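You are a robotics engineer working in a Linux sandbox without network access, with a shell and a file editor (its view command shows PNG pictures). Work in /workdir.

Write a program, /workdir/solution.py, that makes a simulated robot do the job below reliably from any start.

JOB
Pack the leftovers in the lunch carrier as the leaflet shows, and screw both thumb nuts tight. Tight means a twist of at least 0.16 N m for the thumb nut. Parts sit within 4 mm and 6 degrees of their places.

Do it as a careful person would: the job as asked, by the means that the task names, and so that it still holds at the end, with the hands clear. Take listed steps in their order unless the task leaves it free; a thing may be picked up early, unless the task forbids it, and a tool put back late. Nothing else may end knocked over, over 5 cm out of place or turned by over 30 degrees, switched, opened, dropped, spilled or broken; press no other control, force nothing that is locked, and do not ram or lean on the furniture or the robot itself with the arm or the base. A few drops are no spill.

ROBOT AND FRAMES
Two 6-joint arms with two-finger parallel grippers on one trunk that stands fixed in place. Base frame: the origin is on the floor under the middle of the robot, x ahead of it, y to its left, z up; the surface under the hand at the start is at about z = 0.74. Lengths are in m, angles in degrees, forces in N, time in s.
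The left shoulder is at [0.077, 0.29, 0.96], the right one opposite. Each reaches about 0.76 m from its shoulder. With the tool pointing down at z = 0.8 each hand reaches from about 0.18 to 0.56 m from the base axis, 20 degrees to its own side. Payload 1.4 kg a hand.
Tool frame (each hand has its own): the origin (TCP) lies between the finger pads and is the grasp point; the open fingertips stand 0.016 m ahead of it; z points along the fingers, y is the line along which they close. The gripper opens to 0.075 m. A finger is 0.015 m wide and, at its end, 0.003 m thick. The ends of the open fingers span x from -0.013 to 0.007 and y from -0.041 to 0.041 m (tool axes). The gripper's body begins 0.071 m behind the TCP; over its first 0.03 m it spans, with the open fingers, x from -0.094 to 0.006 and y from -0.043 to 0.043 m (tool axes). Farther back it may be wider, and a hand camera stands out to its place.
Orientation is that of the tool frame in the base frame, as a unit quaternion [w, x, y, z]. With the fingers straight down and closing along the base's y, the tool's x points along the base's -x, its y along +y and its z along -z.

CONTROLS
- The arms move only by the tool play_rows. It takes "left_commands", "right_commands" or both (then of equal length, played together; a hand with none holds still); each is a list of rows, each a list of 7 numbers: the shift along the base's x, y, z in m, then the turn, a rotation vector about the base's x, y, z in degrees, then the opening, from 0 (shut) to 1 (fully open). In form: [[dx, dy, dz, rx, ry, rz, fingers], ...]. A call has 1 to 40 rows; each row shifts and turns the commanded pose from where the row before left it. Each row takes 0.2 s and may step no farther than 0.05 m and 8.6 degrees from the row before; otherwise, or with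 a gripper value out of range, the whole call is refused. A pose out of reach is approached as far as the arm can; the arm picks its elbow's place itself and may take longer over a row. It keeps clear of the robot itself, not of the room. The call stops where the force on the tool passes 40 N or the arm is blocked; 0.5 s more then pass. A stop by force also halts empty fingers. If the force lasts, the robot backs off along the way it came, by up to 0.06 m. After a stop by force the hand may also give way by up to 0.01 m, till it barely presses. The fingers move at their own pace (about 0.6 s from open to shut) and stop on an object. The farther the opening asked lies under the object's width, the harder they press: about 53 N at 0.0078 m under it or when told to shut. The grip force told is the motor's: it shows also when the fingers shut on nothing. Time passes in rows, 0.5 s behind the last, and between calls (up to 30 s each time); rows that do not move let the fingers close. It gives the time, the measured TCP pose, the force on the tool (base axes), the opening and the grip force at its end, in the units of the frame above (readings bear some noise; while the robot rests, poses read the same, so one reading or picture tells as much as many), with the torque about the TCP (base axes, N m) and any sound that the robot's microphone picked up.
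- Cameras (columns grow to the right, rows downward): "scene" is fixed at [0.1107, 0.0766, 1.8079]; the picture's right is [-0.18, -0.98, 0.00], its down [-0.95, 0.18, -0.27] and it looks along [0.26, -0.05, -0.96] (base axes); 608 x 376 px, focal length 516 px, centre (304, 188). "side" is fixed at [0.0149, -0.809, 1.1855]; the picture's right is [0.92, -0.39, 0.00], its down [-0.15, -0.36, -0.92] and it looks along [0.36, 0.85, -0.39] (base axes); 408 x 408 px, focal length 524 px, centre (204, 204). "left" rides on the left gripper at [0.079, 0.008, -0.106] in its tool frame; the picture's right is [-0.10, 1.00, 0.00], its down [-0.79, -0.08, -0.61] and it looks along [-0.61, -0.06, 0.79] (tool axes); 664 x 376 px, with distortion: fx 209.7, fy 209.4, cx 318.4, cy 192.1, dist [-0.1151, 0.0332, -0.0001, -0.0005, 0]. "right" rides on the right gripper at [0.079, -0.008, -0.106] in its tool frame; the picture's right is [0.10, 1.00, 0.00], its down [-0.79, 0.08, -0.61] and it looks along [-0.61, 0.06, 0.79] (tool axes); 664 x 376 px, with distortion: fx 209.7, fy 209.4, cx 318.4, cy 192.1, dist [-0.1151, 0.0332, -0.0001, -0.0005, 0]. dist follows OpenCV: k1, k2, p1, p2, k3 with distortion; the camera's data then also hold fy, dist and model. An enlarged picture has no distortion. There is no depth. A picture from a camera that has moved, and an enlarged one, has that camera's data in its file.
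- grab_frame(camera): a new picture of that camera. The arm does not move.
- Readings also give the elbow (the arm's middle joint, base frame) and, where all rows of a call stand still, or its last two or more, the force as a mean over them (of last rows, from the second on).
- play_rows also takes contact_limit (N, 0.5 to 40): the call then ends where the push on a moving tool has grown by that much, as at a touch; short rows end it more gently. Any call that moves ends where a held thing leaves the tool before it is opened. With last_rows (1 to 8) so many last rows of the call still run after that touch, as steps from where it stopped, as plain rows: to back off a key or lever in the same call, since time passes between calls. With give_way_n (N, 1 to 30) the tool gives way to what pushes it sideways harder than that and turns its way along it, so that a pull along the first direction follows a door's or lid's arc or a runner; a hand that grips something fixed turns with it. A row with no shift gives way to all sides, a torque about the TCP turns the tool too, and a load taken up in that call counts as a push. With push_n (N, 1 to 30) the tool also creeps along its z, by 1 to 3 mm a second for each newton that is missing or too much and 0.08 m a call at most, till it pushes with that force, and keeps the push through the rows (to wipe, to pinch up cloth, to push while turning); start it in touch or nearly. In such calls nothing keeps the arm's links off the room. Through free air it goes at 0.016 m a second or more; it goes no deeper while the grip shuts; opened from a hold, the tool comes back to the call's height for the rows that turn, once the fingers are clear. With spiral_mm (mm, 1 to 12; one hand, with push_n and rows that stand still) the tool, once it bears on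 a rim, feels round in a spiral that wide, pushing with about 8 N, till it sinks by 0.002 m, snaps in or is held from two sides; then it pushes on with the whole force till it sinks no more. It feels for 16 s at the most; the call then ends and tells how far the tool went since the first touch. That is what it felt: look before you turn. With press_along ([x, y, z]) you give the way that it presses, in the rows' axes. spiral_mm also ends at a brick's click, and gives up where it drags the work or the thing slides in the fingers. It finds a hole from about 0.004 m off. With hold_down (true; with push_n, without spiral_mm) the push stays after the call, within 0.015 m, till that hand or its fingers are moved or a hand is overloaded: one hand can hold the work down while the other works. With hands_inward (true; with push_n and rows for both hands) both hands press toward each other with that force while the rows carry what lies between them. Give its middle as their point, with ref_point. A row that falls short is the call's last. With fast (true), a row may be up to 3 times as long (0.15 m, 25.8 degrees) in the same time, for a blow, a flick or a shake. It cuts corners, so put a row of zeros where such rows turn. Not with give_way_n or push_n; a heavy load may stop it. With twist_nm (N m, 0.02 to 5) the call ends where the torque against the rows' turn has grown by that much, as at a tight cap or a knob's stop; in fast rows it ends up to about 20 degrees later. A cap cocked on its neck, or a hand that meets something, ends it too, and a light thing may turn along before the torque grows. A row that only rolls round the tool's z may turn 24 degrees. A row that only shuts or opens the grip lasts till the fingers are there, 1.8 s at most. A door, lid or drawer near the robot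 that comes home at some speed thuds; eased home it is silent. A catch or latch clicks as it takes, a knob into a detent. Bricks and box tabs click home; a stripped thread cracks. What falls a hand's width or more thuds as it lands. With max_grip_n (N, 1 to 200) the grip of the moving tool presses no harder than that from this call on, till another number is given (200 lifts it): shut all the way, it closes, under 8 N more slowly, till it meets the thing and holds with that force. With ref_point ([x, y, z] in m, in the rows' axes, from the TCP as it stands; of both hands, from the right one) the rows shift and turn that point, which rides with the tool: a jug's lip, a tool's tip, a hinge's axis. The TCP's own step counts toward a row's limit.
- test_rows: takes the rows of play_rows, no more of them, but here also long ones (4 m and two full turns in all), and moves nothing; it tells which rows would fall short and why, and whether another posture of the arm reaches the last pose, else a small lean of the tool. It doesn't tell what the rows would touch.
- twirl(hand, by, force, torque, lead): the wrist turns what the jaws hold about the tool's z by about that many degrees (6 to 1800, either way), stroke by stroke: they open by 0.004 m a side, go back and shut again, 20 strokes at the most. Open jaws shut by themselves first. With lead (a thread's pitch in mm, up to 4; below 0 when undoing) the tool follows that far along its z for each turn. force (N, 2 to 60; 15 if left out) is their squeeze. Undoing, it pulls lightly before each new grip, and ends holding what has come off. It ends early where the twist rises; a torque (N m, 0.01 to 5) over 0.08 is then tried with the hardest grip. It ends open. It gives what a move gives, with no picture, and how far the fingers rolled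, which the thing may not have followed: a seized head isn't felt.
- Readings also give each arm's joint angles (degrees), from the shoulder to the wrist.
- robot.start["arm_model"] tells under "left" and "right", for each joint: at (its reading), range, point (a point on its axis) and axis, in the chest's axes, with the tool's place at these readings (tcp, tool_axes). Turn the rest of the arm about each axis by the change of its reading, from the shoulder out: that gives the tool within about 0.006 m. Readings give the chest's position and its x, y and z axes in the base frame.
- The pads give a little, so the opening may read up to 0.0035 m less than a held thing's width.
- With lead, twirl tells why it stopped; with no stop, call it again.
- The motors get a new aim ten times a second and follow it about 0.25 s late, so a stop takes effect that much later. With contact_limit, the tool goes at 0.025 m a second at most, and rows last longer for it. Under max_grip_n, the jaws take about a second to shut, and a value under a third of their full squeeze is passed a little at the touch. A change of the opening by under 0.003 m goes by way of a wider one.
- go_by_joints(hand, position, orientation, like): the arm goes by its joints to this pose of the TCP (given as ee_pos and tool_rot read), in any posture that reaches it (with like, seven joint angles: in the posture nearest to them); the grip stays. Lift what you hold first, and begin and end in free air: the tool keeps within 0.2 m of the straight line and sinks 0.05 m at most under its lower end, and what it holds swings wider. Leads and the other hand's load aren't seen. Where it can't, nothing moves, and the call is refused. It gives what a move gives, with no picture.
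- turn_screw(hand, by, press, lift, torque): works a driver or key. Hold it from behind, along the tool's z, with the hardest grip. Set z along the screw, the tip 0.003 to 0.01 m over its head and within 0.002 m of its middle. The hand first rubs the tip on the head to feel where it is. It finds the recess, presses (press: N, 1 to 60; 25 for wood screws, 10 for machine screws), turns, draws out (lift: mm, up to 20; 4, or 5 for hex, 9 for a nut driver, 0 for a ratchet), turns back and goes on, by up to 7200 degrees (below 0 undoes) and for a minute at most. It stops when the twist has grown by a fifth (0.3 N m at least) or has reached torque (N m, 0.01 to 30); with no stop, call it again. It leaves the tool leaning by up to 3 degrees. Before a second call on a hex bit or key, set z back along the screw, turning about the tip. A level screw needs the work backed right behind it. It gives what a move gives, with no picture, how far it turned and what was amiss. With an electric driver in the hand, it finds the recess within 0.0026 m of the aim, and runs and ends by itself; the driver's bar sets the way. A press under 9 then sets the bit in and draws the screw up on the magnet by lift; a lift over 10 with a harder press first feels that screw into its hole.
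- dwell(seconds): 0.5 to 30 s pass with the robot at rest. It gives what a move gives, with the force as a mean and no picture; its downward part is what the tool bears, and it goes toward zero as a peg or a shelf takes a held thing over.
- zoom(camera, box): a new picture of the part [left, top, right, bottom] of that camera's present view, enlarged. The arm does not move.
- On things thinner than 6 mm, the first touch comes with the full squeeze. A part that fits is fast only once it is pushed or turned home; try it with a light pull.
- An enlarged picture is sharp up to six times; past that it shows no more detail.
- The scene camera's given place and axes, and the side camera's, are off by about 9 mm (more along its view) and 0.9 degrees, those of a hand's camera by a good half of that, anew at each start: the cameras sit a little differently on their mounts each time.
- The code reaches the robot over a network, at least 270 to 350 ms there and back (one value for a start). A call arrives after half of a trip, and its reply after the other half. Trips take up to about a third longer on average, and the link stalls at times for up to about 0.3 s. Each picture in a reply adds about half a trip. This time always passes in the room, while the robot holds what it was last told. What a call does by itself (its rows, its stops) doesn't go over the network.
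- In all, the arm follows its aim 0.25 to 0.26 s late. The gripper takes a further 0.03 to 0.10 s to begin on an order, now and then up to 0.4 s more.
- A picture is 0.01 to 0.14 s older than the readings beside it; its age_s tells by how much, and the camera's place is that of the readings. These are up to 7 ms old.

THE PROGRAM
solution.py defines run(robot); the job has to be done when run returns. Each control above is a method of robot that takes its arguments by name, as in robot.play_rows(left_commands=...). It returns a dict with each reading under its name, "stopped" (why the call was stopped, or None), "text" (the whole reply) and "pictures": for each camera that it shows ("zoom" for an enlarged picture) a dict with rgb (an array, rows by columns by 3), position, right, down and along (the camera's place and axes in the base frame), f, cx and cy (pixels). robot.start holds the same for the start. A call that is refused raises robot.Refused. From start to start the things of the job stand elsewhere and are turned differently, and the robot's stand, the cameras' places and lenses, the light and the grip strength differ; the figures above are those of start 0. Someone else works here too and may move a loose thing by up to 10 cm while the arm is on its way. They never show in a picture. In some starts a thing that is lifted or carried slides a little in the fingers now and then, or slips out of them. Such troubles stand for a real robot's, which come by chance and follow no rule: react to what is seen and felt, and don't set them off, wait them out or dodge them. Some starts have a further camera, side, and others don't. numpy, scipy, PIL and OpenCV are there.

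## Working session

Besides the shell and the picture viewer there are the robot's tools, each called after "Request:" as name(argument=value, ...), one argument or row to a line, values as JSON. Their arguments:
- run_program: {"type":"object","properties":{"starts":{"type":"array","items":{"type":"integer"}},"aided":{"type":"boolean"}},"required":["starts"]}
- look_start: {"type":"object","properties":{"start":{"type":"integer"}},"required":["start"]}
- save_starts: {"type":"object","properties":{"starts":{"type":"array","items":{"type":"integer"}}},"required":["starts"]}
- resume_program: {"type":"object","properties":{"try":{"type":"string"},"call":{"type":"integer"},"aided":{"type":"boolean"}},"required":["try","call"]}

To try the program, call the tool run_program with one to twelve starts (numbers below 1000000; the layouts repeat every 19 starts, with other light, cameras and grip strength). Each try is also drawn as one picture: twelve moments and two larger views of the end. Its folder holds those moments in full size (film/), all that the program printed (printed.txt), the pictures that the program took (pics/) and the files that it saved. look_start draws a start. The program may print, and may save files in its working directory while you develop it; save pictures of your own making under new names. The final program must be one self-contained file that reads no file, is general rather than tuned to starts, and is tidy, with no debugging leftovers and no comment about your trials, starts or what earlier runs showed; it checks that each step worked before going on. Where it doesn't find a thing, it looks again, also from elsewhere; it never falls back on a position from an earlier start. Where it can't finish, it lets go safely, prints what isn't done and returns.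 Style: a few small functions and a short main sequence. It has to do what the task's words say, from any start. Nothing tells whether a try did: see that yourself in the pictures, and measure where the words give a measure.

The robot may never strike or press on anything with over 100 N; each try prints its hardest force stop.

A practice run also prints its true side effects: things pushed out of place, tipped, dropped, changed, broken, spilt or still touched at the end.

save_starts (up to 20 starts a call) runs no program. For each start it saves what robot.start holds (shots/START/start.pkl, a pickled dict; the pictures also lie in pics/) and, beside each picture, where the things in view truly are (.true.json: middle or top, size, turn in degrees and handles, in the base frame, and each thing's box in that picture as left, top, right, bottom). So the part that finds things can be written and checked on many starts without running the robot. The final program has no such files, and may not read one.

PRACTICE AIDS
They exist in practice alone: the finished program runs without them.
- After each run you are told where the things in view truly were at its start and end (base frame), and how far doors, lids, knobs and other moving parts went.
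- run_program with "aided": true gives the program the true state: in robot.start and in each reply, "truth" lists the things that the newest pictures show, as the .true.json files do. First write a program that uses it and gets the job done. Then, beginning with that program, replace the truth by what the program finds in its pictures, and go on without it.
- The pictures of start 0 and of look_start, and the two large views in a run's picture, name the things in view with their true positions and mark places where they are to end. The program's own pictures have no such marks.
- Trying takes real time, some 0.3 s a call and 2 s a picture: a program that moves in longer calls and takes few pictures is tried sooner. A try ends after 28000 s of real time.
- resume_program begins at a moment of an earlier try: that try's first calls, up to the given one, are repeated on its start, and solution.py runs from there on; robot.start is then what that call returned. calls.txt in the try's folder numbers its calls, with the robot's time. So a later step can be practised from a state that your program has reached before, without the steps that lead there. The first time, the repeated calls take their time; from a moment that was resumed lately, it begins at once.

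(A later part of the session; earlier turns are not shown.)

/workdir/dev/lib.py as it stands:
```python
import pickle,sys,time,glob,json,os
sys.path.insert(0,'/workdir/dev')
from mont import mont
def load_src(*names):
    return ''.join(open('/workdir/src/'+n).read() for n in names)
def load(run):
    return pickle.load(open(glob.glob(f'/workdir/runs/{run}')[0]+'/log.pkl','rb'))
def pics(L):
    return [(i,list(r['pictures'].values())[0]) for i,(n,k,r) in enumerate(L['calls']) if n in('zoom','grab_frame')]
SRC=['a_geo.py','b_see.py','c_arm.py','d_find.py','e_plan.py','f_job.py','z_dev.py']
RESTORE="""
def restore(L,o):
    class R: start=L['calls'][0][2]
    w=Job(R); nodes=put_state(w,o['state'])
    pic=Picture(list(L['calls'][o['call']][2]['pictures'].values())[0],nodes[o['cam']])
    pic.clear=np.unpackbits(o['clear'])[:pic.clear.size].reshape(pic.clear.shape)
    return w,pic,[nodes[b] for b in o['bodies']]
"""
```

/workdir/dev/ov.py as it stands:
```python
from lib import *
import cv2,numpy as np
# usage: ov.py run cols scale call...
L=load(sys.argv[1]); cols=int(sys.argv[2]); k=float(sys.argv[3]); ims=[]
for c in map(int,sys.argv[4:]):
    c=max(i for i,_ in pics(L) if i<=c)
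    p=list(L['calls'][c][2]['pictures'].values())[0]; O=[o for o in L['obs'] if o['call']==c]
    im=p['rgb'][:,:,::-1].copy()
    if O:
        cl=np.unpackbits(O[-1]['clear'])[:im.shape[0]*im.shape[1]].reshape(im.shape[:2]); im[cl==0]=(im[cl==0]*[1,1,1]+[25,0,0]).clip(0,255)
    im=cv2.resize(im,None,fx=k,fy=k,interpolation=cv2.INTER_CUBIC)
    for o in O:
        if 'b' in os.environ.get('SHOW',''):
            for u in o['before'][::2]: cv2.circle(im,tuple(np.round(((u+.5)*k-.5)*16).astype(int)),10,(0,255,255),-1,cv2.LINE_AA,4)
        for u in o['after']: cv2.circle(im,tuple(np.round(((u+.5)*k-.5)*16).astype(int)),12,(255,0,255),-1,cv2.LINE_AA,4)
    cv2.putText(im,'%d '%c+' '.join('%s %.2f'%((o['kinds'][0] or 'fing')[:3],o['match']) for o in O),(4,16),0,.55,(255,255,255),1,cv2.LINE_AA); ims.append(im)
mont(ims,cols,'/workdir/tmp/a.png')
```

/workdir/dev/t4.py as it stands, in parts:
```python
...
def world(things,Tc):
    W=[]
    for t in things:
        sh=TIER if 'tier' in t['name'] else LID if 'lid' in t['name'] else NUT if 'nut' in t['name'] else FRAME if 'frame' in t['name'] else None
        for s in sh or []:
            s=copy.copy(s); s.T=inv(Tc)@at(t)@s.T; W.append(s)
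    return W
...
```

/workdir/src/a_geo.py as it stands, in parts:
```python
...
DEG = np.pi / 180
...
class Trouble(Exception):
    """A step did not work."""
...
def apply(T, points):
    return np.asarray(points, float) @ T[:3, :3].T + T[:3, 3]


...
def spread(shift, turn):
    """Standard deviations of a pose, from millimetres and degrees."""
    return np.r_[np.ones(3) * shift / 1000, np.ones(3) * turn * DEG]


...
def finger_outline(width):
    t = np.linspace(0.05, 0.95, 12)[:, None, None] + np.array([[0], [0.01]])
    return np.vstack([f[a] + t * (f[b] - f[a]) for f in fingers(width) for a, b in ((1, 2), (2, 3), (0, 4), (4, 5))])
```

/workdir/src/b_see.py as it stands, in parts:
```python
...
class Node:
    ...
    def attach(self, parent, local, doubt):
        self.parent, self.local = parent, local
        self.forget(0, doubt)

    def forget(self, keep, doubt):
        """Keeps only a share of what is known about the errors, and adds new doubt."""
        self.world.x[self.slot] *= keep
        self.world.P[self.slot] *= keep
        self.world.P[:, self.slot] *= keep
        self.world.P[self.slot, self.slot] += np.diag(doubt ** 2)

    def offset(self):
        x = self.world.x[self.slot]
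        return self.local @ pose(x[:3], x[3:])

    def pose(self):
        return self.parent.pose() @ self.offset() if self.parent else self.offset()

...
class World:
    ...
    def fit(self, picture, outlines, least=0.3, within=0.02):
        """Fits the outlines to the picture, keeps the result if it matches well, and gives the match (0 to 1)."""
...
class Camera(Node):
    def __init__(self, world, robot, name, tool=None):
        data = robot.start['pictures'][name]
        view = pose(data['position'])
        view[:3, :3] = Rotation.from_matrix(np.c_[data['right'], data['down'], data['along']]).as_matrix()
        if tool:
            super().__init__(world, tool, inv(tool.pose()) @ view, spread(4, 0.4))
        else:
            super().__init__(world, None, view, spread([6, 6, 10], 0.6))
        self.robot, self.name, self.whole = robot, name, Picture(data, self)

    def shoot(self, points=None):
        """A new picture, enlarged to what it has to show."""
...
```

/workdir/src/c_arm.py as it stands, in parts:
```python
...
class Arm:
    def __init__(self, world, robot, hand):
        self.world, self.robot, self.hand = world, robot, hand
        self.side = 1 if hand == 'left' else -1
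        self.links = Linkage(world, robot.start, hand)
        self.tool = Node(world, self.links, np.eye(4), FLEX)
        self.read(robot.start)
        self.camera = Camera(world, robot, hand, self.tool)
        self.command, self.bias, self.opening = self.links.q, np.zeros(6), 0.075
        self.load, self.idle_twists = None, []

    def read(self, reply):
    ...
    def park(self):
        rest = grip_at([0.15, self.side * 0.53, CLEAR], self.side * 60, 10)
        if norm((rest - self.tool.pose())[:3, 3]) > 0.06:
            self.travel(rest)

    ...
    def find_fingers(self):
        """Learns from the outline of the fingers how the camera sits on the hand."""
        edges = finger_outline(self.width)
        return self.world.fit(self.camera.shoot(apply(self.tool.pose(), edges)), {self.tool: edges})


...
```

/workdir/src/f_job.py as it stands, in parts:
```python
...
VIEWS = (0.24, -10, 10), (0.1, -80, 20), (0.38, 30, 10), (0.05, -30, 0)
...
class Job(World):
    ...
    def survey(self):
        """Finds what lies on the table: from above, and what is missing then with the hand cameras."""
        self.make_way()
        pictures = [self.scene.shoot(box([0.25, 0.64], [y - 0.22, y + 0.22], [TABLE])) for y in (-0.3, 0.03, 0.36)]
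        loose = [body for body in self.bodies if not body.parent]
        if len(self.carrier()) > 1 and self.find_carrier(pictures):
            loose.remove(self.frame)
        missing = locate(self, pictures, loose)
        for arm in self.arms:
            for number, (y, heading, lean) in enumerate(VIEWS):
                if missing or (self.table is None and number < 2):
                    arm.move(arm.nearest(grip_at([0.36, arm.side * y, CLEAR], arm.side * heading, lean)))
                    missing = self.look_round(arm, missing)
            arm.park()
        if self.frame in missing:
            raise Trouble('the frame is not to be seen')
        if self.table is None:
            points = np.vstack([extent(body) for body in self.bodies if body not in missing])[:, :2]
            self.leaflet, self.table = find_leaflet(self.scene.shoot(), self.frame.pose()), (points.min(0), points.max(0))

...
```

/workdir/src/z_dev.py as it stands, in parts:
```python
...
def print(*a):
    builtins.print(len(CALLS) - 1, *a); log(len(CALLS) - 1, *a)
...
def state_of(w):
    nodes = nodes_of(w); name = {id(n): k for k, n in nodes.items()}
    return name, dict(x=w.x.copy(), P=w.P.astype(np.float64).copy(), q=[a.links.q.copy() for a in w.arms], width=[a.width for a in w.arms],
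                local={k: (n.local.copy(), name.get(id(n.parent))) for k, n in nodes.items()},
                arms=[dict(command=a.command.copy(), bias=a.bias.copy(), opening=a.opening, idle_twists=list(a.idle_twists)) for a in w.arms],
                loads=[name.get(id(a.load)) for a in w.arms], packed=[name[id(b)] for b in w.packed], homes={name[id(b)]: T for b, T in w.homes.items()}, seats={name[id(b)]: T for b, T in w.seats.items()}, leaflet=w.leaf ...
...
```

View /workdir/runs/028_start90/film.png

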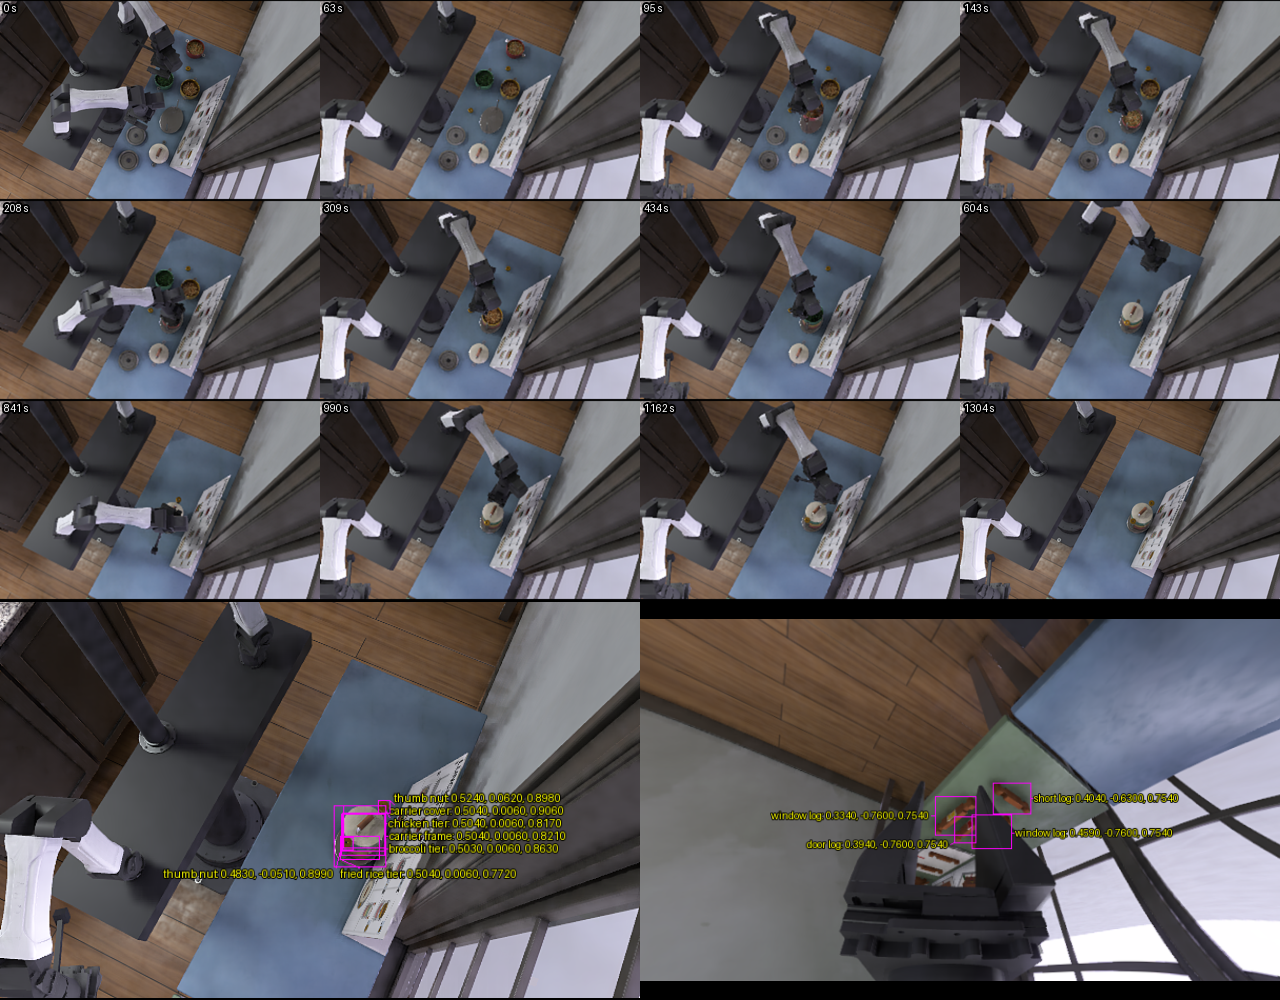

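```bash
cd /workdir/dev; cat > t47.py <<'E'
from lib import *
import numpy as np
np.set_printoptions(precision=1,suppress=True,linewidth=200)
L=load(sys.argv[1]); h=sys.argv[4]
for i in range(int(sys.argv[2]),int(sys.argv[3])):
    n,k,r=L['calls'][i]
    rows=k.get(h+'_commands')
    if not rows: continue
    R=np.array(rows)
    print(i,r['time_s'],np.array(r[h+'_ee_pos'])*1000,np.array(r[h+'_joint angles'])[[0,1,3,4,5,6]],'F',r[h+'_wrist_force'],len(rows),'sum',R[:,:3].sum(0)*1000,R[:,3:6].sum(0),(r.get('stopped') or '')[:30])
print({k:v['arms'][h=='right']['bias']*57.3 for k,v in L['points'].items()})
E
python t47.py 028_start90 218 254 left;  python t47.py 028_start90 314 356 left | head -40
```

```text
220 596.6 [419.1 278.5 955.9] [  2.6  13.1  94.9  55.2  85.3 -11.3] F [-5.9, 1.1, -1.3] 14 sum [ 272.5 -244.9  -13.3] [  2.7  -9.1 -75. ] 
221 600.9 [420.  275.9 794.3] [  2.9  26.4 116.7  20.1  85.  -11.6] F [-1.2, 0.7, -0.1] 17 sum [  -2.2   -1.  -159.7] [ 0.  0. -0.] 
222 604.2 [424.8 277.3 798.2] [  2.7  25.7 116.7  19.5  85.1 -11.5] F [-0.5, 0.7, -0.1] 12 sum [3.5 0.2 3.3] [-0.  -1.   0.1] 
224 608.1 [428.3 280.2 772.9] [  2.1  30.  117.3  14.5  84.6 -12.3] F [-1.2, 0.1, 2.3] 12 sum [  4.6   3.1 -25.8] [ 0.1 -0.1 -0.4] 
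226 610.8 [427.2 280.  754.9] [  2.3  33.  117.6  11.8  84.9 -12.3] F [-0.3, 0.7, 0.9] 16 sum [  1.3   1.  -24.4] [ 0.2 -0.1 -0.2] stopped in row 6 (left hand): 
227 613.1 [427.2 280.3 949.9] [  2.2  15.2  93.6  54.6  85.  -12.3] F [-0.2, -0.6, -3.6] 7 sum [  1.2   0.3 204. ] [ 0.1 -0.1 -0.2] 
228 617.2 [155.8 526.6 969.8] [-66.4  -4.4 110.3  65.2  89.1  -7.3] F [1.8, 0.8, 0.2] 16 sum [-277.4  243.4   11.7] [-2.1  8.5 75.2] 
232 630.3 [420.4 280.  958.2] [  2.6  12.7  94.9  55.   85.6 -11.6] F [-4.6, 0.4, -1.5] 14 sum [ 275.4 -247.1  -11.5] [  2.4  -9.  -75. ] 
233 634.6 [425.3 274.9 798.7] [  3.2  25.8 116.4  19.7  85.6 -11.4] F [-2.4, 0.3, -0.4] 17 sum [  -0.4   -1.  -160. ] [-0.  0. -0.] 
235 638.6 [428.8 279.7 771.3] [  2.3  30.4 117.1  14.5  84.7 -12.6] F [0.9, -0.5, -0.7] 12 sum [  4.4   4.4 -26. ] [-0.2 -0.1 -0.1] 
236 642.0 [430.2 280.5 772.3] [  2.2  30.4 116.7  14.8  85.  -12.2] F [0.5, 0.1, -0.6] 12 sum [0.7 0.3 1.1] [ 0.1 -0.1  0.3] 
238 644.7 [431.4 280.1 755.1] [  2.2  33.  117.8  10.5  84.7 -12.6] F [-0.6, 0.5, 1.5] 15 sum [ -0.1   0.5 -24. ] [ 0.  -0.1 -0.2] stopped in row 6 (left hand): 
239 647.0 [430.4 280.1 951.2] [  2.2  14.5  94.3  53.2  84.7 -12.6] F [0.0, -0.2, -2.5] 7 sum [  0.8   0.8 205.3] [-0.1 -0.3 -0. ] 
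240 651.1 [155.1 526.7 970.5] [-66.6  -5.2 110.8  64.7  88.8  -7.8] F [1.9, 3.2, 1.1] 16 sum [-281.2  243.    11.5] [-2.6  9.3 75.5] 
244 664.1 [427.3 273.8 960.6] [  5.2  15.7  90.2  61.5 103.7  48.5] F [-5.2, 1.9, -2.1] 17 sum [ 276.2 -250.   -11.2] [  7.3  -5.8 -15.1] 
245 668.3 [424.7 273.2 798.5] [  5.7  27.8 112.6  28.  104.4  48.5] F [-1.8, -0.1, -0.3] 17 sum [   0.3   -1.  -159.9] [-0. -0. -0.] 
247 672.3 [427.6 282.8 773.1] [  4.3  31.6 113.9  22.6 104.5  47.8] F [-3.0, 1.0, 0.2] 12 sum [  2.    9.6 -25.3] [ 0.1 -0.2  0.4] 
249 677.0 [430.  283.8 754.6] [  4.1  34.3 114.9  18.  104.5  47.1] F [-3.7, -0.1, 2.7] 16 sum [  0.5   0.9 -24. ] [-0.1 -0.1 -0.1] 
250 678.4 [429.6 283.9 754.7] [  4.1  34.3 114.9  18.2 104.5  47.1] F [-1.6, 0.2, 1.6] 2 sum [0. 0. 0.] [-0. -0.  0.] 
251 680.3 [427.2 284.  778.4] [  4.1  30.8 113.7  23.6 104.4  47.1] F [0.5, 0.0, -3.1] 5 sum [ 2.3  0.6 36.4] [ 0.3 -0.6 -0.3] 
253 683.0 [427.6 284.4 954.8] [  4.   16.9  90.   61.6 104.4  47. ] F [-1.8, -1.0, -3.6] 6 sum [ -3.7   0.8 177. ] [-0.   0.7  0. ] 
{0: array([0., 0., 0., 0., 0., 0.]), 20: array([0., 0., 0., 0., 0., 0.]), 48: array([0. , 0. , 0.2, 0.5, 0.1, 0.2]), 81: array([0. , 0. , 0.2, 0.5, 0.1, 0.2]), 112: array([-0. ,  0.2,  0. ,  0.4, -0.1, -0.1]), 136: array([-0. ,  0.2,  0. ,  0.4, -0.1, -0.1]), 163: array([ 0. ,  0.4,  0.1,  0.5, -0.1, -0. ]), 194: array([ 0. ,  0.4,  0.1,  0.5, -0.1, -0. ]), 218: array([ 0. ,  0.4,  0.1,  0.5, -0.1, -0. ]), 267: array([ 0. ,  0.2, -1. ,  0.4, -0.1,  0.1]), 313: array([ 0. ,  0.2, -1. ,  0.4, -0.1,  0.1])}
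315 930.3 [462.7  46.9 966.7] [ 34.7  30.9  69.7  54.3 104.8  30.6] F [-7.0, 5.7, -2.1] 25 sum [ 310.2 -482.5  -12.6] [  8.3 -16.2 -60.6] 
316 933.6 [461.9  44.3 957.7] [ 35.1  31.6  70.5  53.3 105.   30.5] F [3.1, -2.2, 1.1] 12 sum [ 0.  -0.1 -4.6] [0. 0. 0.] 
318 937.5 [467.4  50.2 931. ] [ 34.1  32.6  74.9  48.4 104.9  30.2] F [-4.7, 4.9, -1.5] 12 sum [  5.2   7.3 -26.3] [0.4 0.6 0.6] 
319 940.9 [466.7  53.2 930.4] [ 33.8  32.5  75.   48.8 104.9  30.1] F [-0.4, 1.1, -0.8] 12 sum [-0.3  1.2 -0.2] [0.1 0.1 0.1] 
321 945.6 [469.7  54.1 907.8] [ 33.3  33.4  78.8  43.9 104.1  29.8] F [1.4, -0.9, 1.0] 15 sum [  1.8   0.7 -23.6] [-0.3  0.4 -0.1] 
322 950.3 [467.8  50.5 909.8] [ 26.1  42.1  63.5  62.9  61.7 -61.5] F [-2.6, -1.9, 0.6] 14 sum [ 6.   1.3 -4.1] [ -3.5  -0.6 -90.1] 
323 955.1 [464.6  49.  906.9] [ 34.1  32.7  80.2  42.9 104.3  30.6] F [1.2, 0.2, 0.6] 14 sum [-10.3  -6.5  -1.5] [ 2.8  0.9 90.3] 
324 960.4 [468.   55.3 907. ] [ 25.5  41.1  65.8  61.5  61.5 -62.6] F [-13.4, 1.8, -0.2] 15 sum [ 8.  10.1 -0.8] [ -3.9  -0.8 -90.6] 
325 965.1 [464.7  50.2 907. ] [ 34.1  32.9  79.9  43.3 104.6  30.3] F [-1.6, 2.2, -0.2] 14 sum [-7.8 -9.5 -0.2] [ 3.4  0.5 90.5] 
326 970.6 [468.1  55.2 907.7] [ 25.6  40.9  66.1  61.2  61.6 -62.4] F [-14.3, 2.4, 0.3] 15 sum [ 8.2  9.6 -0.8] [ -4.2  -0.9 -90.6] 
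327 974.9 [457.2  59.7 904.1] [ 34.   32.5  80.7  45.2 105.3  29.1] F [-6.6, 5.4, -0.2] 14 sum [-7.9 -9.4 -0.2] [ 3.3  0.7 90.5] 
328 980.2 [468.   62.3 905.5] [ 25.   41.1  66.1  62.   62.4 -62.1] F [-13.3, 4.2, -0.3] 15 sum [12.1  6.   0.3] [ -3.9  -3.1 -90.2] 
329 984.1 [466.7  49.9 906.2] [ 34.   32.7  80.4  42.3 104.5  30.6] F [-5.6, 5.4, 0.2] 14 sum [ -8.  -10.6   0.1] [ 1.9  2.2 90.5] 
331 989.8 [468.5  52.4 906.7] [ 25.6  41.7  64.9  61.9  60.9 -62.7] F [-14.9, 2.4, 0.6] 15 sum [ 9.3 10.   0.3] [ -2.7  -2.  -91.1] 
332 994.2 [457.2  59.9 903.5] [ 33.7  32.7  80.3  45.5 104.4  28.9] F [-10.0, 9.6, 1.0] 14 sum [-9.  -8.7 -1.1] [ 2.1  2.5 90.6] 
333 999.6 [470.   63.3 905.6] [ 24.8  41.7  64.9  62.8  62.2 -62.6] F [2.9, 0.1, 5.8] 15 sum [12.7  7.2 -0.1] [ -2.4  -4.6 -90.2] 
334 1003.5 [457.1  60.4 903.3] [ 33.7  32.6  80.6  45.3 104.5  28.7] F [-9.7, 7.6, 1.0] 14 sum [ -8.4 -11.3   0.6] [ 0.5  3.5 90.4] 
335 1008.6 [470.4  65.6 904.5] [ 24.6  41.6  65.2  62.6  62.5 -62. ] F [-13.8, 6.4, 0.0] 14 sum [ 8.1 10.4 -1.5] [ -1.8  -3.7 -90. ] 
336 1012.6 [458.6  60.5 903.8] [ 33.7  32.8  80.2  45.4 104.9  29.3] F [-9.5, 8.5, 1.2] 14 sum [ -8.  -11.8   0.5] [ 0.7  3.7 90.4] 
337 1017.9 [472.8  65.8 905.4] [ 24.4  41.6  65.2  62.2  62.2 -62.1] F [-15.3, 5.9, -0.1] 15 sum [ 6.9 10.6 -1.6] [ -2.3  -3.9 -90.3] 
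338 1021.7 [460.2  61.6 903.4] [ 33.6  32.8  80.4  45.1 105.1  29.2] F [-9.9, 10.2, 1.7] 14 sum [ -7.9 -11.9   0.1] [ 1.2  4.  90.3] 
340 1027.9 [474.8  66.2 905.4] [ 23.9  44.2  60.6  66.7  61.  -66.3] F [-16.0, 6.5, 0.6] 15 sum [12.8 12.1 -1. ] [ -3.3  -4.7 -93.5] 
341 1031.8 [454.3  63.9 896. ] [ 33.   33.5  80.5  46.  102.1  25.3] F [-6.3, 5.3, 1.5] 14 sum [ -8.1 -11.7  -0. ] [ 1.6  4.9 90. ] 
342 1036.9 [477.7  74.1 896.4] [ 23.3  44.9  61.2  66.1  62.2 -65.9] F [-15.1, 7.4, -2.9] 14 sum [ 8.9 12.3  1.6] [ -2.6  -5.5 -89.7] 
343 1040.8 [458.4  65.4 896.6] [ 32.8  33.4  80.7  45.  102.7  24.7] F [-12.3, 8.2, 0.4] 14 sum [ -7.8 -12.1  -0. ] [ 1.5  5.2 90. ] 
344 1046.0 [479.7  75.  897.7] [ 23.2  44.9  60.9  66.   62.4 -65.5] F [-16.5, 7.8, -2.6] 14 sum [ 8.1 11.1  1.8] [ -2.7  -6.  -89.6] 
345 1049.9 [477.1  51.6 906.2] [ 32.3  33.5  79.5  41.1 101.4  27.5] F [-10.0, 8.9, -0.1] 14 sum [ -7.5 -12.7  -0.2] [ 1.3  5.8 89.9] 
346 1055.2 [480.3  57.2 907.7] [ 24.2  44.2  60.6  64.5  59.6 -65.9] F [0.4, 1.4, 2.2] 15 sum [ 5.8 12.6 -1.4] [ -1.5  -5.2 -90.9] 
347 1059.1 [462.8  63.7 904. ] [ 32.5  32.8  80.2  44.6 102.4  25.3] F [-6.2, 6.5, 5.4] 14 sum [ -8.2 -11.5  -0.2] [ 1.5  5.  90. ] 
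349 1065.0 [481.4  66.6 908.1] [ 23.8  45.2  58.2  67.5  61.7 -66.2] F [-3.2, 3.5, 3.3] 15 sum [ 9.7  9.5 -0.6] [ -2.8  -4.5 -90.3] 
350 1069.0 [463.   64.6 903.5] [ 32.6  33.1  79.7  45.2 102.9  25. ] F [-8.9, 9.0, 3.6] 14 sum [-8.7 -9.7 -1. ] [ 1.9  4.7 90. ] 
351 1074.2 [481.1  73.4 904.4] [ 23.1  44.9  59.5  67.1  61.8 -65.8] F [-14.8, 9.1, -0.1] 15 sum [ 7.3 10.8 -1.2] [ -3.9  -4.9 -89.9] 
352 1077.9 [461.6  64.4 902.6] [ 32.4  33.2  79.7  45.5 102.1  25.3] F [-4.9, 5.7, 3.6] 14 sum [ -8.1 -11.6  -0.9] [ 2.8  5.2 89.8] 
353 1081.5 [456.7  67.5 899.6] [31.  32.1 81.9 43.8 95.  13.1] F [-4.5, 2.8, -1.5] 15 sum [ 7.5 11.1 -0.9] [ -3.9  -5.  -89.9] stopped in row 6 (left hand): 
354 1083.0 [459.2  65.3 900.5] [31.  32.1 81.9 42.9 94.9 13.1] F [-2.2, 1.9, -0.2] 2 sum [0. 0. 0.] [ 0.  0. -0.] 
355 1084.5 [473.8  49.7 958.2] [30.9 32.3 69.4 51.5 92.9 14.1] F [5.3, -3.0, 2.2] 3 sum [  9.1 -16.2  57. ] [-3.6 -1.   0.3] 
{0: array([0., 0., 0., 0., 0., 0.]), 20: array([0., 0., 0., 0., 0., 0.]), 48: array([0. , 0. , 0.2, 0.5, 0.1, 0.2]), 81: array([0. , 0. , 0.2, 0.5, 0.1, 0.2]), 112: array([-0. ,  0.2,  0. ,  0.4, -0.1, -0.1]), 136: array([-0. ,  0.2,  0. ,  0.4, -0.1, -0.1]), 163: array([ 0. ,  0.4,  0.1,  0.5, -0.1, -0. ]), 194: array([ 0. ,  0.4,  0.1,  0.5, -0.1, -0. ]), 218: array([ 0. ,  0.4,  0.1,  0.5, -0.1, -0. ]), 267: array([ 0. ,  0.2, -1. ,  0.4, -0.1,  0.1]), 313: array([ 0. ,  0.2, -1. ,  0.4, -0.1,  0.1])}
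```

```bash
cd /workdir/dev; python ov.py 028_start90 2 0.9 320 339 348 417 225 248
```

```text
(no output)
```

View /workdir/tmp/a.png

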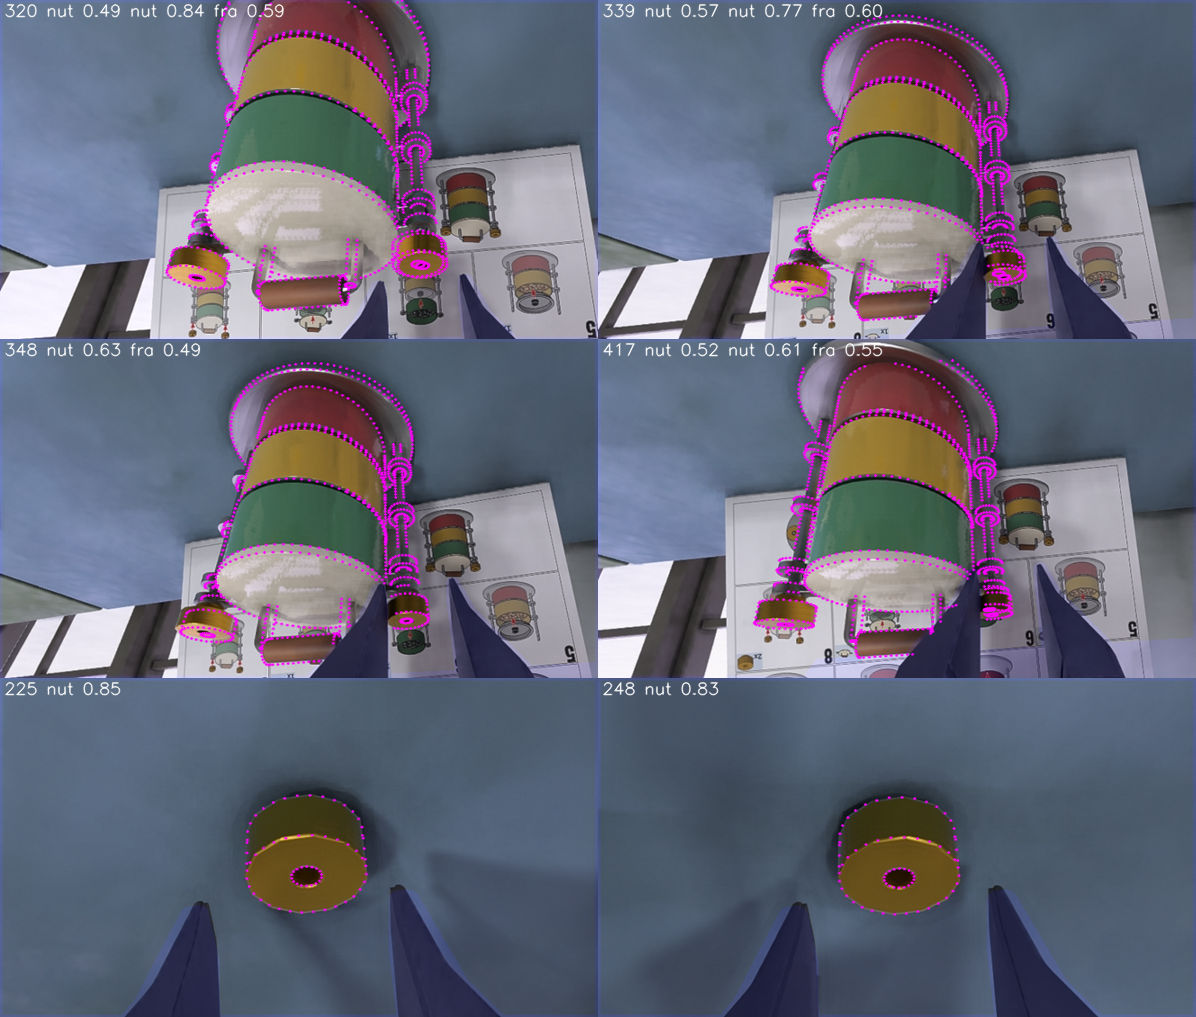

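```bash
cd /workdir/dev; cat > t48.py <<'E'
from lib import *
exec(load_src(*SRC)); exec(RESTORE)
np.set_printoptions(precision=1,suppress=True,linewidth=200)
for run in sys.argv[1:]:
    L=load(run); C=L['calls']
    class R: start=C[0][2]
    w=Job(R); s=run
    for a in w.arms:
        F=[o for o in L['obs'] if o['bodies']==[a.hand+'.tool']]
        s+=' | '+a.hand[0]+' '+' '.join('%d:%.2f'%(o['call'],o['match']) for o in F[:3])
        for o in (F[1],L['obs'][-1]):
            x=o['x'][a.camera.slot]; s+=' %s'%(np.r_[x[:3]*1000,x[3:]/DEG])
    builtins.print(s)
E
python t48.py 028_start90 028_start89 028_start88 028_start85 028_start87 028_start76 028_start92 025_start66 024_start40
```

```text
028_start90 | l 7:0.37 10:0.42 [-1.2 -4.4 -5.6  0.1  0.1  0. ] [ -1.8  -2.4 -12.3   0.1   0.2  -0.3] | r 14:0.89 17:0.83 [-2.8 -0.6 -0.8 -0.2  0.1  0.5] [-2.6 -0.  -0.8  0.1  0.   0.5]
028_start89 | l 8:0.78 11:0.87 [-4.5 -6.5 -4.3 -0.   0.   0.1] [-4.1 -6.4 -4.5  0.  -0.1  0.1] | r 15:0.80 18:0.79 [ 4.5  4.6  5.  -0.3  0.2  0.2] [ 4.3  4.6  5.1 -0.2  0.3  0.2]
028_start88 | l 8:0.82 11:0.87 [ 6.6  1.1 -0.1  0.1  0.2  0.3] [ 6.6  1.4 -0.   0.3  0.1  0.2] | r 15:0.87 18:0.76 [-7.7  0.9 -4.6 -0.2 -0.   0.4] [-8.   1.4 -4.6  0.   0.1  0.4]
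028_start85 | l 7:0.75 10:0.86 [ 0.9  1.4 -0.7  0.   0.1  0.1] [ 1.5  1.7 -0.7  0.2 -0.2  0.1] | r 14:0.88 17:0.82 [-3.  -2.5 -2.   0.1 -0.2 -0.2] [-2.6 -1.9 -2.   0.4 -0.3 -0.1]
028_start87 | l 7:0.83 10:0.89 [-3.  -0.2  8.4 -0.  -0.1 -0.3] [-2.3  0.1  8.5  0.2 -0.4 -0.3] | r 14:0.89 17:0.86 [-1.3  3.6  3.3 -0.2  0.1 -0.5] [-1.6  4.   3.3  0.   0.2 -0.5]
028_start76 | l 7:0.76 10:0.86 [ 1.3  2.2 -1.   0.1 -0.   0.4] [ 1.8  2.7 -1.   0.3 -0.2  0.4] | r 14:0.79 17:0.80 [ 1.8 -2.5 -7.9  0.1  0.1 -0.6] [ 1.1 -2.2 -7.8  0.2  0.3 -0.6]
028_start92 | l 7:0.81 10:0.88 [-4.4  2.5  7.3  0.1 -0.1 -0.1] [-4.2  2.8  7.3  0.2 -0.1 -0.1] | r 14:0.89 17:0.86 [-2.6  4.8 -4.2 -0.  -0.2 -0.1] [-2.5  5.6 -4.2  0.3 -0.2 -0. ]
025_start66 | l 7:0.76 10:0.90 [ 3.1 -2.1 -6.3 -0.3  0.  -0.4] [ 3.1 -2.1 -6.4 -0.3  0.1 -0.4] | r 14:0.86 17:0.79 [-1.9 -2.2 -0.2  0.2  0.   0.2] [-2.  -1.5 -0.2  0.5  0.   0.2]
024_start40 | l 9:0.77 12:0.85 [ 0.8 -4.1  2.7 -0.2  0.1 -0.3] [ 0.1 -3.8  2.5 -0.1  0.4 -0.4] | r 16:0.86 19:0.77 [ 2.7  0.5 -3.3 -0.   0.1  0.2] [ 3.   1.1 -3.2  0.3 -0.   0.2]
```

```bash
cd /workdir/dev; SHOW=b python ov.py 028_start90 2 0.95 7 10 14 17; python t48.py $(cd ../runs; ls -d 023* 024* 025* 028*) | python -c "
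import sys,re
for l in sys.stdin:
    m=re.findall(r':(0\.\d+)',l); print(l.split()[0],' '.join(m[:6]), end=' ; ')
"
```

```text
023_start12 0.75 0.90 0.88 0.79 ; 023_start20 0.75 0.88 0.82 0.81 ; 023_start22 0.85 0.86 0.82 0.84 ; 023_start27 0.80 0.89 0.88 0.85 ; 023_start28 0.67 0.88 0.82 0.73 ; 023_start29 0.77 0.90 0.82 0.76 ; 023_start30 0.77 0.87 0.86 0.80 ; 023_start34 0.71 0.90 0.83 0.81 ; 023_start36 0.75 0.87 0.78 0.73 ; 023_start7 0.80 0.88 0.83 0.75 ; 024_start38 0.76 0.87 0.84 0.79 ; 024_start39 0.83 0.88 0.90 0.85 ; 024_start40 0.77 0.85 0.86 0.77 ; 024_start42 0.80 0.89 0.88 0.81 ; 024_start43 0.76 0.89 0.77 0.82 ; 024_start44 0.80 0.89 0.86 0.76 ; 024_start45 0.83 0.87 0.89 0.83 ; 024_start50 0.82 0.91 0.88 0.83 ; 024_start51 0.77 0.89 0.87 0.79 ; 024_start52 0.77 0.91 0.85 0.81 ; 024_start54 0.81 0.90 0.86 0.80 ; 024_start56 0.77 0.88 0.84 0.80 ; 025_start39 0.84 0.88 0.89 0.82 ; 025_start44 0.76 0.88 0.86 0.77 ; 025_start45 0.82 0.87 0.89 0.80 ; 025_start50 0.81 0.91 0.88 0.83 ; 025_start57 0.69 0.87 0.80 0.80 ; 025_start60 0.79 0.87 0.88 0.78 ; 025_start65 0.71 0.87 0.82 0.76 ; 025_start66 0.76 0.90 0.86 0.79 ; 025_start67 0.69 0.86 0.82 0.77 ; 025_start68 0.73 0.86 0.74 0.77 0.71 0.79 ; 025_start72 0.75 0.87 0.85 0.80 ; 025_start74 0.72 0.88 0.81 0.79 ; 028_start76 0.76 0.86 0.79 0.80 ; 028_start78 0.74 0.88 0.82 0.80 ; 028_start79 0.83 0.86 0.86 0.80 ; 028_start80 0.73 0.90 0.83 0.76 ; 028_start81 0.78 0.89 0.84 0.83 ; 028_start85 0.75 0.86 0.88 0.82 ; 028_start87 0.83 0.89 0.89 0.86 ; 028_start88 0.82 0.87 0.87 0.76 ; 028_start89 0.78 0.87 0.80 0.79 ; 028_start90 0.37 0.42 0.89 0.83 ; 028_start92 0.81 0.88 0.89 0.86 ; 028_start94 0.74 0.86 0.86 0.79 ; 
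```

View /workdir/tmp/a.png

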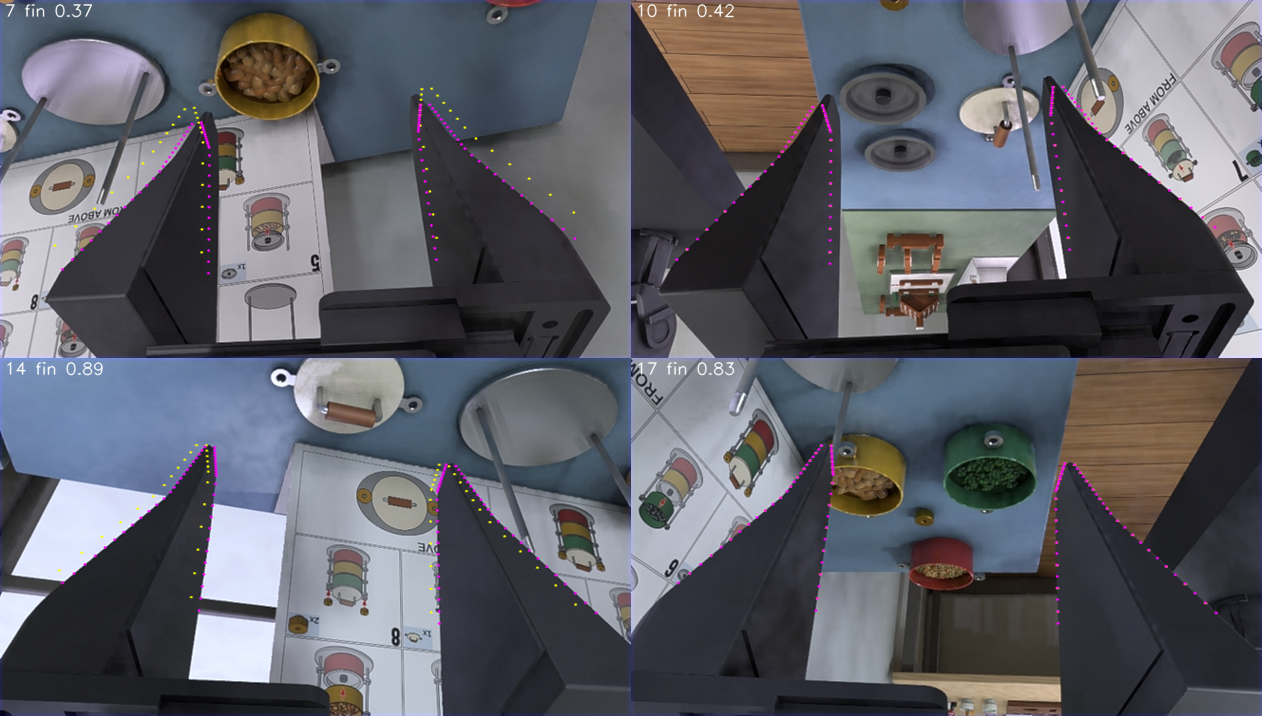

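```bash
cd /workdir/dev; cat > t49.py <<'E'
from lib import *
exec(load_src(*SRC)); exec(RESTORE)
np.set_printoptions(precision=1,suppress=True,linewidth=200)
rng=np.random.default_rng(0)
for run in sys.argv[1:]:
    L=load(run); C=L['calls']; s=run
    for h in range(2):
        o=[o for o in L['obs'] if o['bodies']==[('left','right')[h]+'.tool']][0]
        for extra in ([0,0,0],[2,2,7]):
            w,pic,_=restore(L,o); a=w.arms[h]; a.camera.forget(1,spread(extra,0))
            m=w.fit(pic,{a.tool:finger_outline(a.width)},least=0); x=w.x[a.camera.slot]
            s+=' | %.2f %s'%(m,x[:3]*1000)
    builtins.print(s)
E
python t49.py 028_start90 028_start89 028_start88 028_start87 025_start57 025_start67 023_start28
```

```text
028_start90 | 0.37 [-0.9 -4.4 -5.2] | 0.83 [ -1.   -0.7 -19.2] | 0.89 [-2.8 -0.5 -0.7] | 0.89 [-2.8 -0.5 -0.7]
028_start89 | 0.78 [-4.3 -6.6 -4.1] | 0.78 [-4.3 -6.6 -4.2] | 0.80 [4.6 4.5 5.1] | 0.81 [4.6 4.5 5.1]
028_start88 | 0.82 [ 6.5  1.  -0.2] | 0.82 [ 6.6  1.  -0.2] | 0.87 [-7.8  1.1 -4.5] | 0.88 [-7.8  1.1 -4.5]
028_start87 | 0.83 [-2.8 -0.2  8.3] | 0.84 [-2.9 -0.2  8.4] | 0.89 [-0.9  3.6  3.3] | 0.90 [-1.   3.6  3.3]
025_start57 | 0.69 [-4.5  0.4  8.1] | 0.70 [-4.6  0.4  8.2] | 0.80 [-1.4 -2.5  1.2] | 0.80 [-1.4 -2.5  1.2]
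025_start67 | 0.69 [-0.1  3.8  5.9] | 0.70 [-0.   3.7  6.1] | 0.82 [ 1.5  4.1 -3.9] | 0.82 [ 1.5  4.2 -4. ]
023_start28 | 0.67 [-4.   0.1 -3.1] | 0.67 [-4.   0.1 -3.2] | 0.82 [ 6.8 -7.4 -4.7] | 0.83 [ 6.9 -7.4 -4.7]
```

```bash
cd /workdir; n() { awk -v A=$2 -v B=$3 '{n=($1=="##"||$1=="!")?$2:$1} n+0>=A && n+0<=B' runs/$1/notes.txt | cut -c1-150; }; n 028_start88 248 275; grep "^pack\|^shift" runs/028_start88/notes.txt | tail -3; echo; n 028_start85 455 500
```

```text
255 Trouble: the right arm does not reach
267  727s at grip   err   0.2  -0.5  -0.4 r  0.1 -0.1 -0.2 m 0 79 80 | z 0.740 t 0 xy [ 212 -227] y 156 est 0.7400 t 0.0 w 37.8
270  730s lifted    err  -0.3   0.4  -0.9 r -0.1  0.4 -0.0 m 82 | z 0.756 t 2 xy [ 207 -228] y 156 est 0.7556 t 1.9 w 24.6
274  741s align     err  -0.1  -1.2  -1.2 r  0.1  0.5  0.0 m 75 53 52 | z 0.918 t 0 xy [ 3 59] y 93 est 0.9183 t 0.2 w 24.6
pack nut right [-0.002 -0.003  0.02 ] 20
pack nut right [-0.002 -0.006  0.019] 40
pack nut right [-0.003 -0.006  0.019] 40

455 c 0.0 0.15  2.1  1.7 -0.6 hd -76.1 w 23.0 Tz 0.23 | 0.888 172 fr [0.476, 0.001] -92 cov 2 
456 c 0.0 0.19  2.0  1.4 -0.2 hd -77.3 w 23.0 Tz 0.27 | 0.888 171 fr [0.476, 0.001] -92 cov 2 
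457 c 0.0 0.14  2.2  1.6 -0.2 hd -78.3 w 23.0 Tz 0.22 | 0.888 170 fr [0.476, 0.001] -92 cov 2 
458 c 0.0 0.13  2.2  1.2 -0.2 hd -79.7 w 23.0 Tz 0.21 | 0.888 169 fr [0.476, 0.001] -93 cov 2 
459 c 0.0 0.16  2.2  1.6 -0.4 hd -80.8 w 23.0 Tz 0.24 | 0.888 167 fr [0.476, 0.001] -93 cov 2 
460 c 0.0 0.18  3.0  1.9 -0.6 hd -82.4 w 23.0 Tz 0.26 | 0.888 166 fr [0.477, 0.001] -93 cov 2 
461 c 0.0 0.04  4.1  2.2 -0.5 hd -83.9 w 23.0 Tz 0.12 | 0.888 165 fr [0.477, 0.002] -94 cov 2 
462 c 0.0 0.12  4.3  2.3 -0.6 hd -84.5 w 23.0 Tz 0.20 | 0.888 164 fr [0.477, 0.002] -94 cov 2 
463 c 0.0 0.15  4.2  2.1 -0.4 hd -85.7 w 23.0 Tz 0.23 | 0.888 163 fr [0.477, 0.002] -94 cov 2 
464 c 0.0 0.09  5.1  2.3 -0.4 hd -87.0 w 23.0 Tz 0.17 | 0.888 162 fr [0.477, 0.002] -94 cov 2 
465 c 0.0 0.15  5.2  2.5 -0.4 hd -87.8 w 23.0 Tz 0.23 | 0.888 161 fr [0.478, 0.002] -94 cov 2 
466 c 0.0 0.16  5.0  2.4 -0.5 hd -88.9 w 23.0 Tz 0.24 | 0.888 160 fr [0.478, 0.002] -94 cov 2 
468 1491s play -2.7 m 61 55 | z 0.888 t 0 xy [ 4 60] y 159 est 0.8876 t 0.1 w 38.0
  ! 469 play_rows stopped in row 11 (left hand): the held thing left the tool; the commanded pose is now the measured one []
469 Trouble: the left arm was stopped: stopped in row 11 (left hand): the held thing left the tool; the commanded pose is now the measured one
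479 1521s play -2.3 m 0 74 49 | z 0.888 t 0 xy [ 7 59] y 161 est 0.8880 t 0.2 w 37.8
483 1532s play -2.4 m 69 50 | z 0.888 t 0 xy [ 7 59] y 161 est 0.8880 t 0.2 w 37.8
484 1537s at grip   err  -0.7   0.4   0.4 r -0.1 -0.1 -0.1 | z 0.888 t 0 xy [ 7 59] y 161 est 0.8880 t 0.2 w 37.8
485 fwd   1.6  0.5  0.2 hd -12.3 w 24.5 Tz 0.10 | 0.888 154 fr [0.479, 0.003] -97 cov 2 STOP
486 c 0.0 0.22  1.8  1.3  0.4 hd -13.2 w 24.5 Tz 0.30 | 0.888 153 fr [0.479, 0.003] -97 cov 2 
487 c 0.0 0.18  1.9  1.1  0.8 hd -14.3 w 24.5 Tz 0.26 | 0.888 152 fr [0.479, 0.003] -97 cov 2 
488 c 0.0 0.25  1.6  1.1  0.5 hd -15.4 w 24.5 Tz 0.33 | 0.888 151 fr [0.479, 0.003] -97 cov 2 
489 c 0.0 0.36  1.6  1.1  0.7 hd -16.2 w 24.5 Tz 0.44 | 0.888 150 fr [0.478, 0.003] -97 cov 2 
490 c 0.0 0.37  1.9  2.0  0.2 hd -17.3 w 24.5 Tz 0.45 | 0.888 149 fr [0.478, 0.004] -98 cov 2 
491 c 0.0 0.44  2.2  2.1  0.5 hd -18.0 w 24.5 Tz 0.52 | 0.888 149 fr [0.477, 0.004] -99 cov 2 
493 1560s play -2.2 m 69 55 | z 0.888 t 0 xy [ 9 59] y 149 est 0.8881 t 0.2 w 37.9
494 1560s play -2.2 m 67 55 | z 0.888 t 0 xy [ 9 59] y 149 est 0.8881 t 0.2 w 37.9
## 495 g 0
500 1582s play 1.6  m 81 69 | z 0.892 t 0 xy [ -9 -59] y -123 est 0.8918 t 0.5 w 38.2
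```

```bash
cd /workdir/src; python - <<'E'
def sub(f,a,b):
    s=open(f).read(); assert s.count(a)==1,(f,a,s.count(a)); open(f,'w').write(s.replace(a,b))
sub('b_see.py',"inv(tool.pose()) @ view, spread(4, 0.4))","inv(tool.pose()) @ view, spread([4.5, 4.5, 8], 0.4))")
sub('c_arm.py',"self.load, self.idle_twists = None, []","self.load, self.idle_twists, self.finger_views = None, [], 0")
sub('c_arm.py','''        return self.world.fit(self.camera.shoot(apply(self.tool.pose(), edges)), {self.tool: edges})
''','''        picture = self.camera.shoot(apply(self.tool.pose(), edges))
        for _ in range(3):
            if self.world.fit(picture, {self.tool: edges}, least=0.55) >= 0.55:
                self.finger_views += 1
                return
            if not self.finger_views:
                self.camera.forget(1, spread([3, 3, 7], 0))
''')
sub('f_job.py','''            for number, (y, heading, lean) in enumerate(VIEWS):
                if missing or (self.table is None and number < 2):
''','''            for y, heading, lean in VIEWS:
                if missing or arm.finger_views < 2:
''')
sub('f_job.py','''            arm.park()
        if self.frame in missing:
''','''            arm.park()
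            if not arm.finger_views:
                raise Trouble(f'the {arm.hand} fingers are not to be seen')
        if self.frame in missing:
''')
sub('z_dev.py',"idle_twists=list(a.idle_twists))","idle_twists=list(a.idle_twists), finger_views=a.finger_views)")
E
cd ../dev; cat > t50.py <<'E'
# capture range of the finger fit: the given camera place is displaced
from lib import *
exec(load_src(*SRC)); exec(RESTORE)
np.set_printoptions(precision=0,suppress=True,linewidth=200)
rng=np.random.default_rng(0); n=bad=0; tries=[0,0,0,0]
for run in sys.argv[1:]:
    L=load(run); C=L['calls']
    for h in range(2):
        F=[o for o in L['obs'] if o['bodies']==[('left','right')[h]+'.tool']]
        o=F[0]
        for k in range(6):
            w,pic,_=restore(L,o); a=w.arms[h]; true=a.camera.local@pose(F[1]['x'][a.camera.slot][:3],F[1]['x'][a.camera.slot][3:])
            d=rng.normal(0,1,6)*spread([7,7,13],0.7)
            a.camera.attach(a.tool,true@pose(d[:3],d[3:]),spread([4.5,4.5,8],0.4))
            for t in range(4):
                if t==3: break
                m=w.fit(pic,{a.tool:finger_outline(a.width)},least=0.55)
                if m>=0.55: break
                a.camera.forget(1,spread([3,3,7],0))
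            tries[t]+=1
            e=(apply(inv(a.camera.offset()),[0,0,0.01])-apply(inv(true),[0,0,0.01]))*1000
            if t==3 or norm(e)>2: builtins.print(run,h,d[:3]*1000,t,'%.2f'%m,e)
builtins.print(tries)
E
python t50.py 028_start89 028_start88 028_start87 025_start57 025_start67 023_start28 025_start68 028_start92
```

```text
028_start89 1 [9. 5. 3.] 0 0.62 [-0. -1.  2.]
028_start87 0 [-4. -2. 24.] 0 0.55 [ 1.  2. -5.]
025_start57 0 [ -0.  -4. -11.] 3 0.47 [ 0.  9. 11.]
025_start57 0 [-3. -7. -9.] 3 0.52 [1. 4. 9.]
025_start57 0 [ -9.  -8. -23.] 3 0.34 [15.  7. 22.]
025_start57 1 [ -2.  -4. -38.] 3 0.20 [ 4.  4. 38.]
023_start28 0 [-10.  14.  12.] 1 0.55 [ 1.  1. -3.]
023_start28 1 [-3.  1.  1.] 0 0.58 [ 1.  2. -5.]
025_start68 0 [-6.  8. -1.] 0 0.59 [ 0. -1.  2.]
025_start68 1 [ -2.  -2. -33.] 3 0.11 [ 2.  1. 32.]
025_start68 1 [-9.  3. 17.] 3 0.43 [ 12.  -2. -17.]
028_start92 0 [ 13.  13. -22.] 3 0.15 [-14. -14.  22.]
[85, 3, 1, 7]
```

```bash
cd /workdir/dev; cat > t50.py <<'E'
# capture range of the finger fit: the given camera place is displaced
from lib import *
exec(load_src(*SRC)); exec(RESTORE)
np.set_printoptions(precision=0,suppress=True,linewidth=200)
rng=np.random.default_rng(0); n=bad=0; tries=[0,0,0,0]
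for run in sys.argv[1:]:
    L=load(run); C=L['calls']
    for h in range(2):
        F=[o for o in L['obs'] if o['bodies']==[('left','right')[h]+'.tool']]
        for k in range(6):
            w,pic,_=restore(L,F[0]); a=w.arms[h]; true=a.camera.local@pose(F[1]['x'][a.camera.slot][:3],F[1]['x'][a.camera.slot][3:])
            d=rng.normal(0,1,6)*spread([7,7,13],0.7)
            a.camera.attach(a.tool,true@pose(d[:3],d[3:]),spread(0,0.4)); out=''; ms=[]
            for o in F[:2]:
                _,pic,_=restore(L,o); pic.camera=a.camera
                for t in range(3):
                    a.camera.forget(1,spread([5,5,9],0))
                    m=w.fit(pic,{a.tool:finger_outline(a.width)},least=float(os.environ.get('LEAST',.3))); out+=' %.2f'%m
                e=(apply(inv(a.camera.offset()),[0,0,0.01])-apply(inv(true),[0,0,0.01]))*1000; out+=str(e); ms.append(norm(e))
            tries[(ms[0]>2)+2*(ms[1]>2)]+=1
            if max(ms)>2: builtins.print(run,h,d[:3]*1000,out)
builtins.print(tries)
E
python t50.py 028_start89 028_start88 028_start87 025_start57 025_start67 023_start28 025_start68 028_start92
```

```text
025_start57 1 [ -2.  -4. -38.]  0.28 0.24 0.24[ 4.  4. 38.] 0.31 0.70 0.74[ 0. -1.  1.]
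023_start28 1 [-3.  1.  1.]  0.58 0.59 0.60[ 1.  2. -5.] 0.47 0.49 0.52[ 0. -2.  1.]
025_start68 0 [-6.  8. -1.]  0.58 0.60 0.60[ 0. -1.  2.] 0.63 0.63 0.63[ 0. -1.  2.]
025_start68 1 [ -2.  -2. -33.]  0.27 0.13 0.14[ 2.  1. 32.] 0.17 0.52 0.52[-8. -6. 29.]
[92, 2, 0, 2]
```

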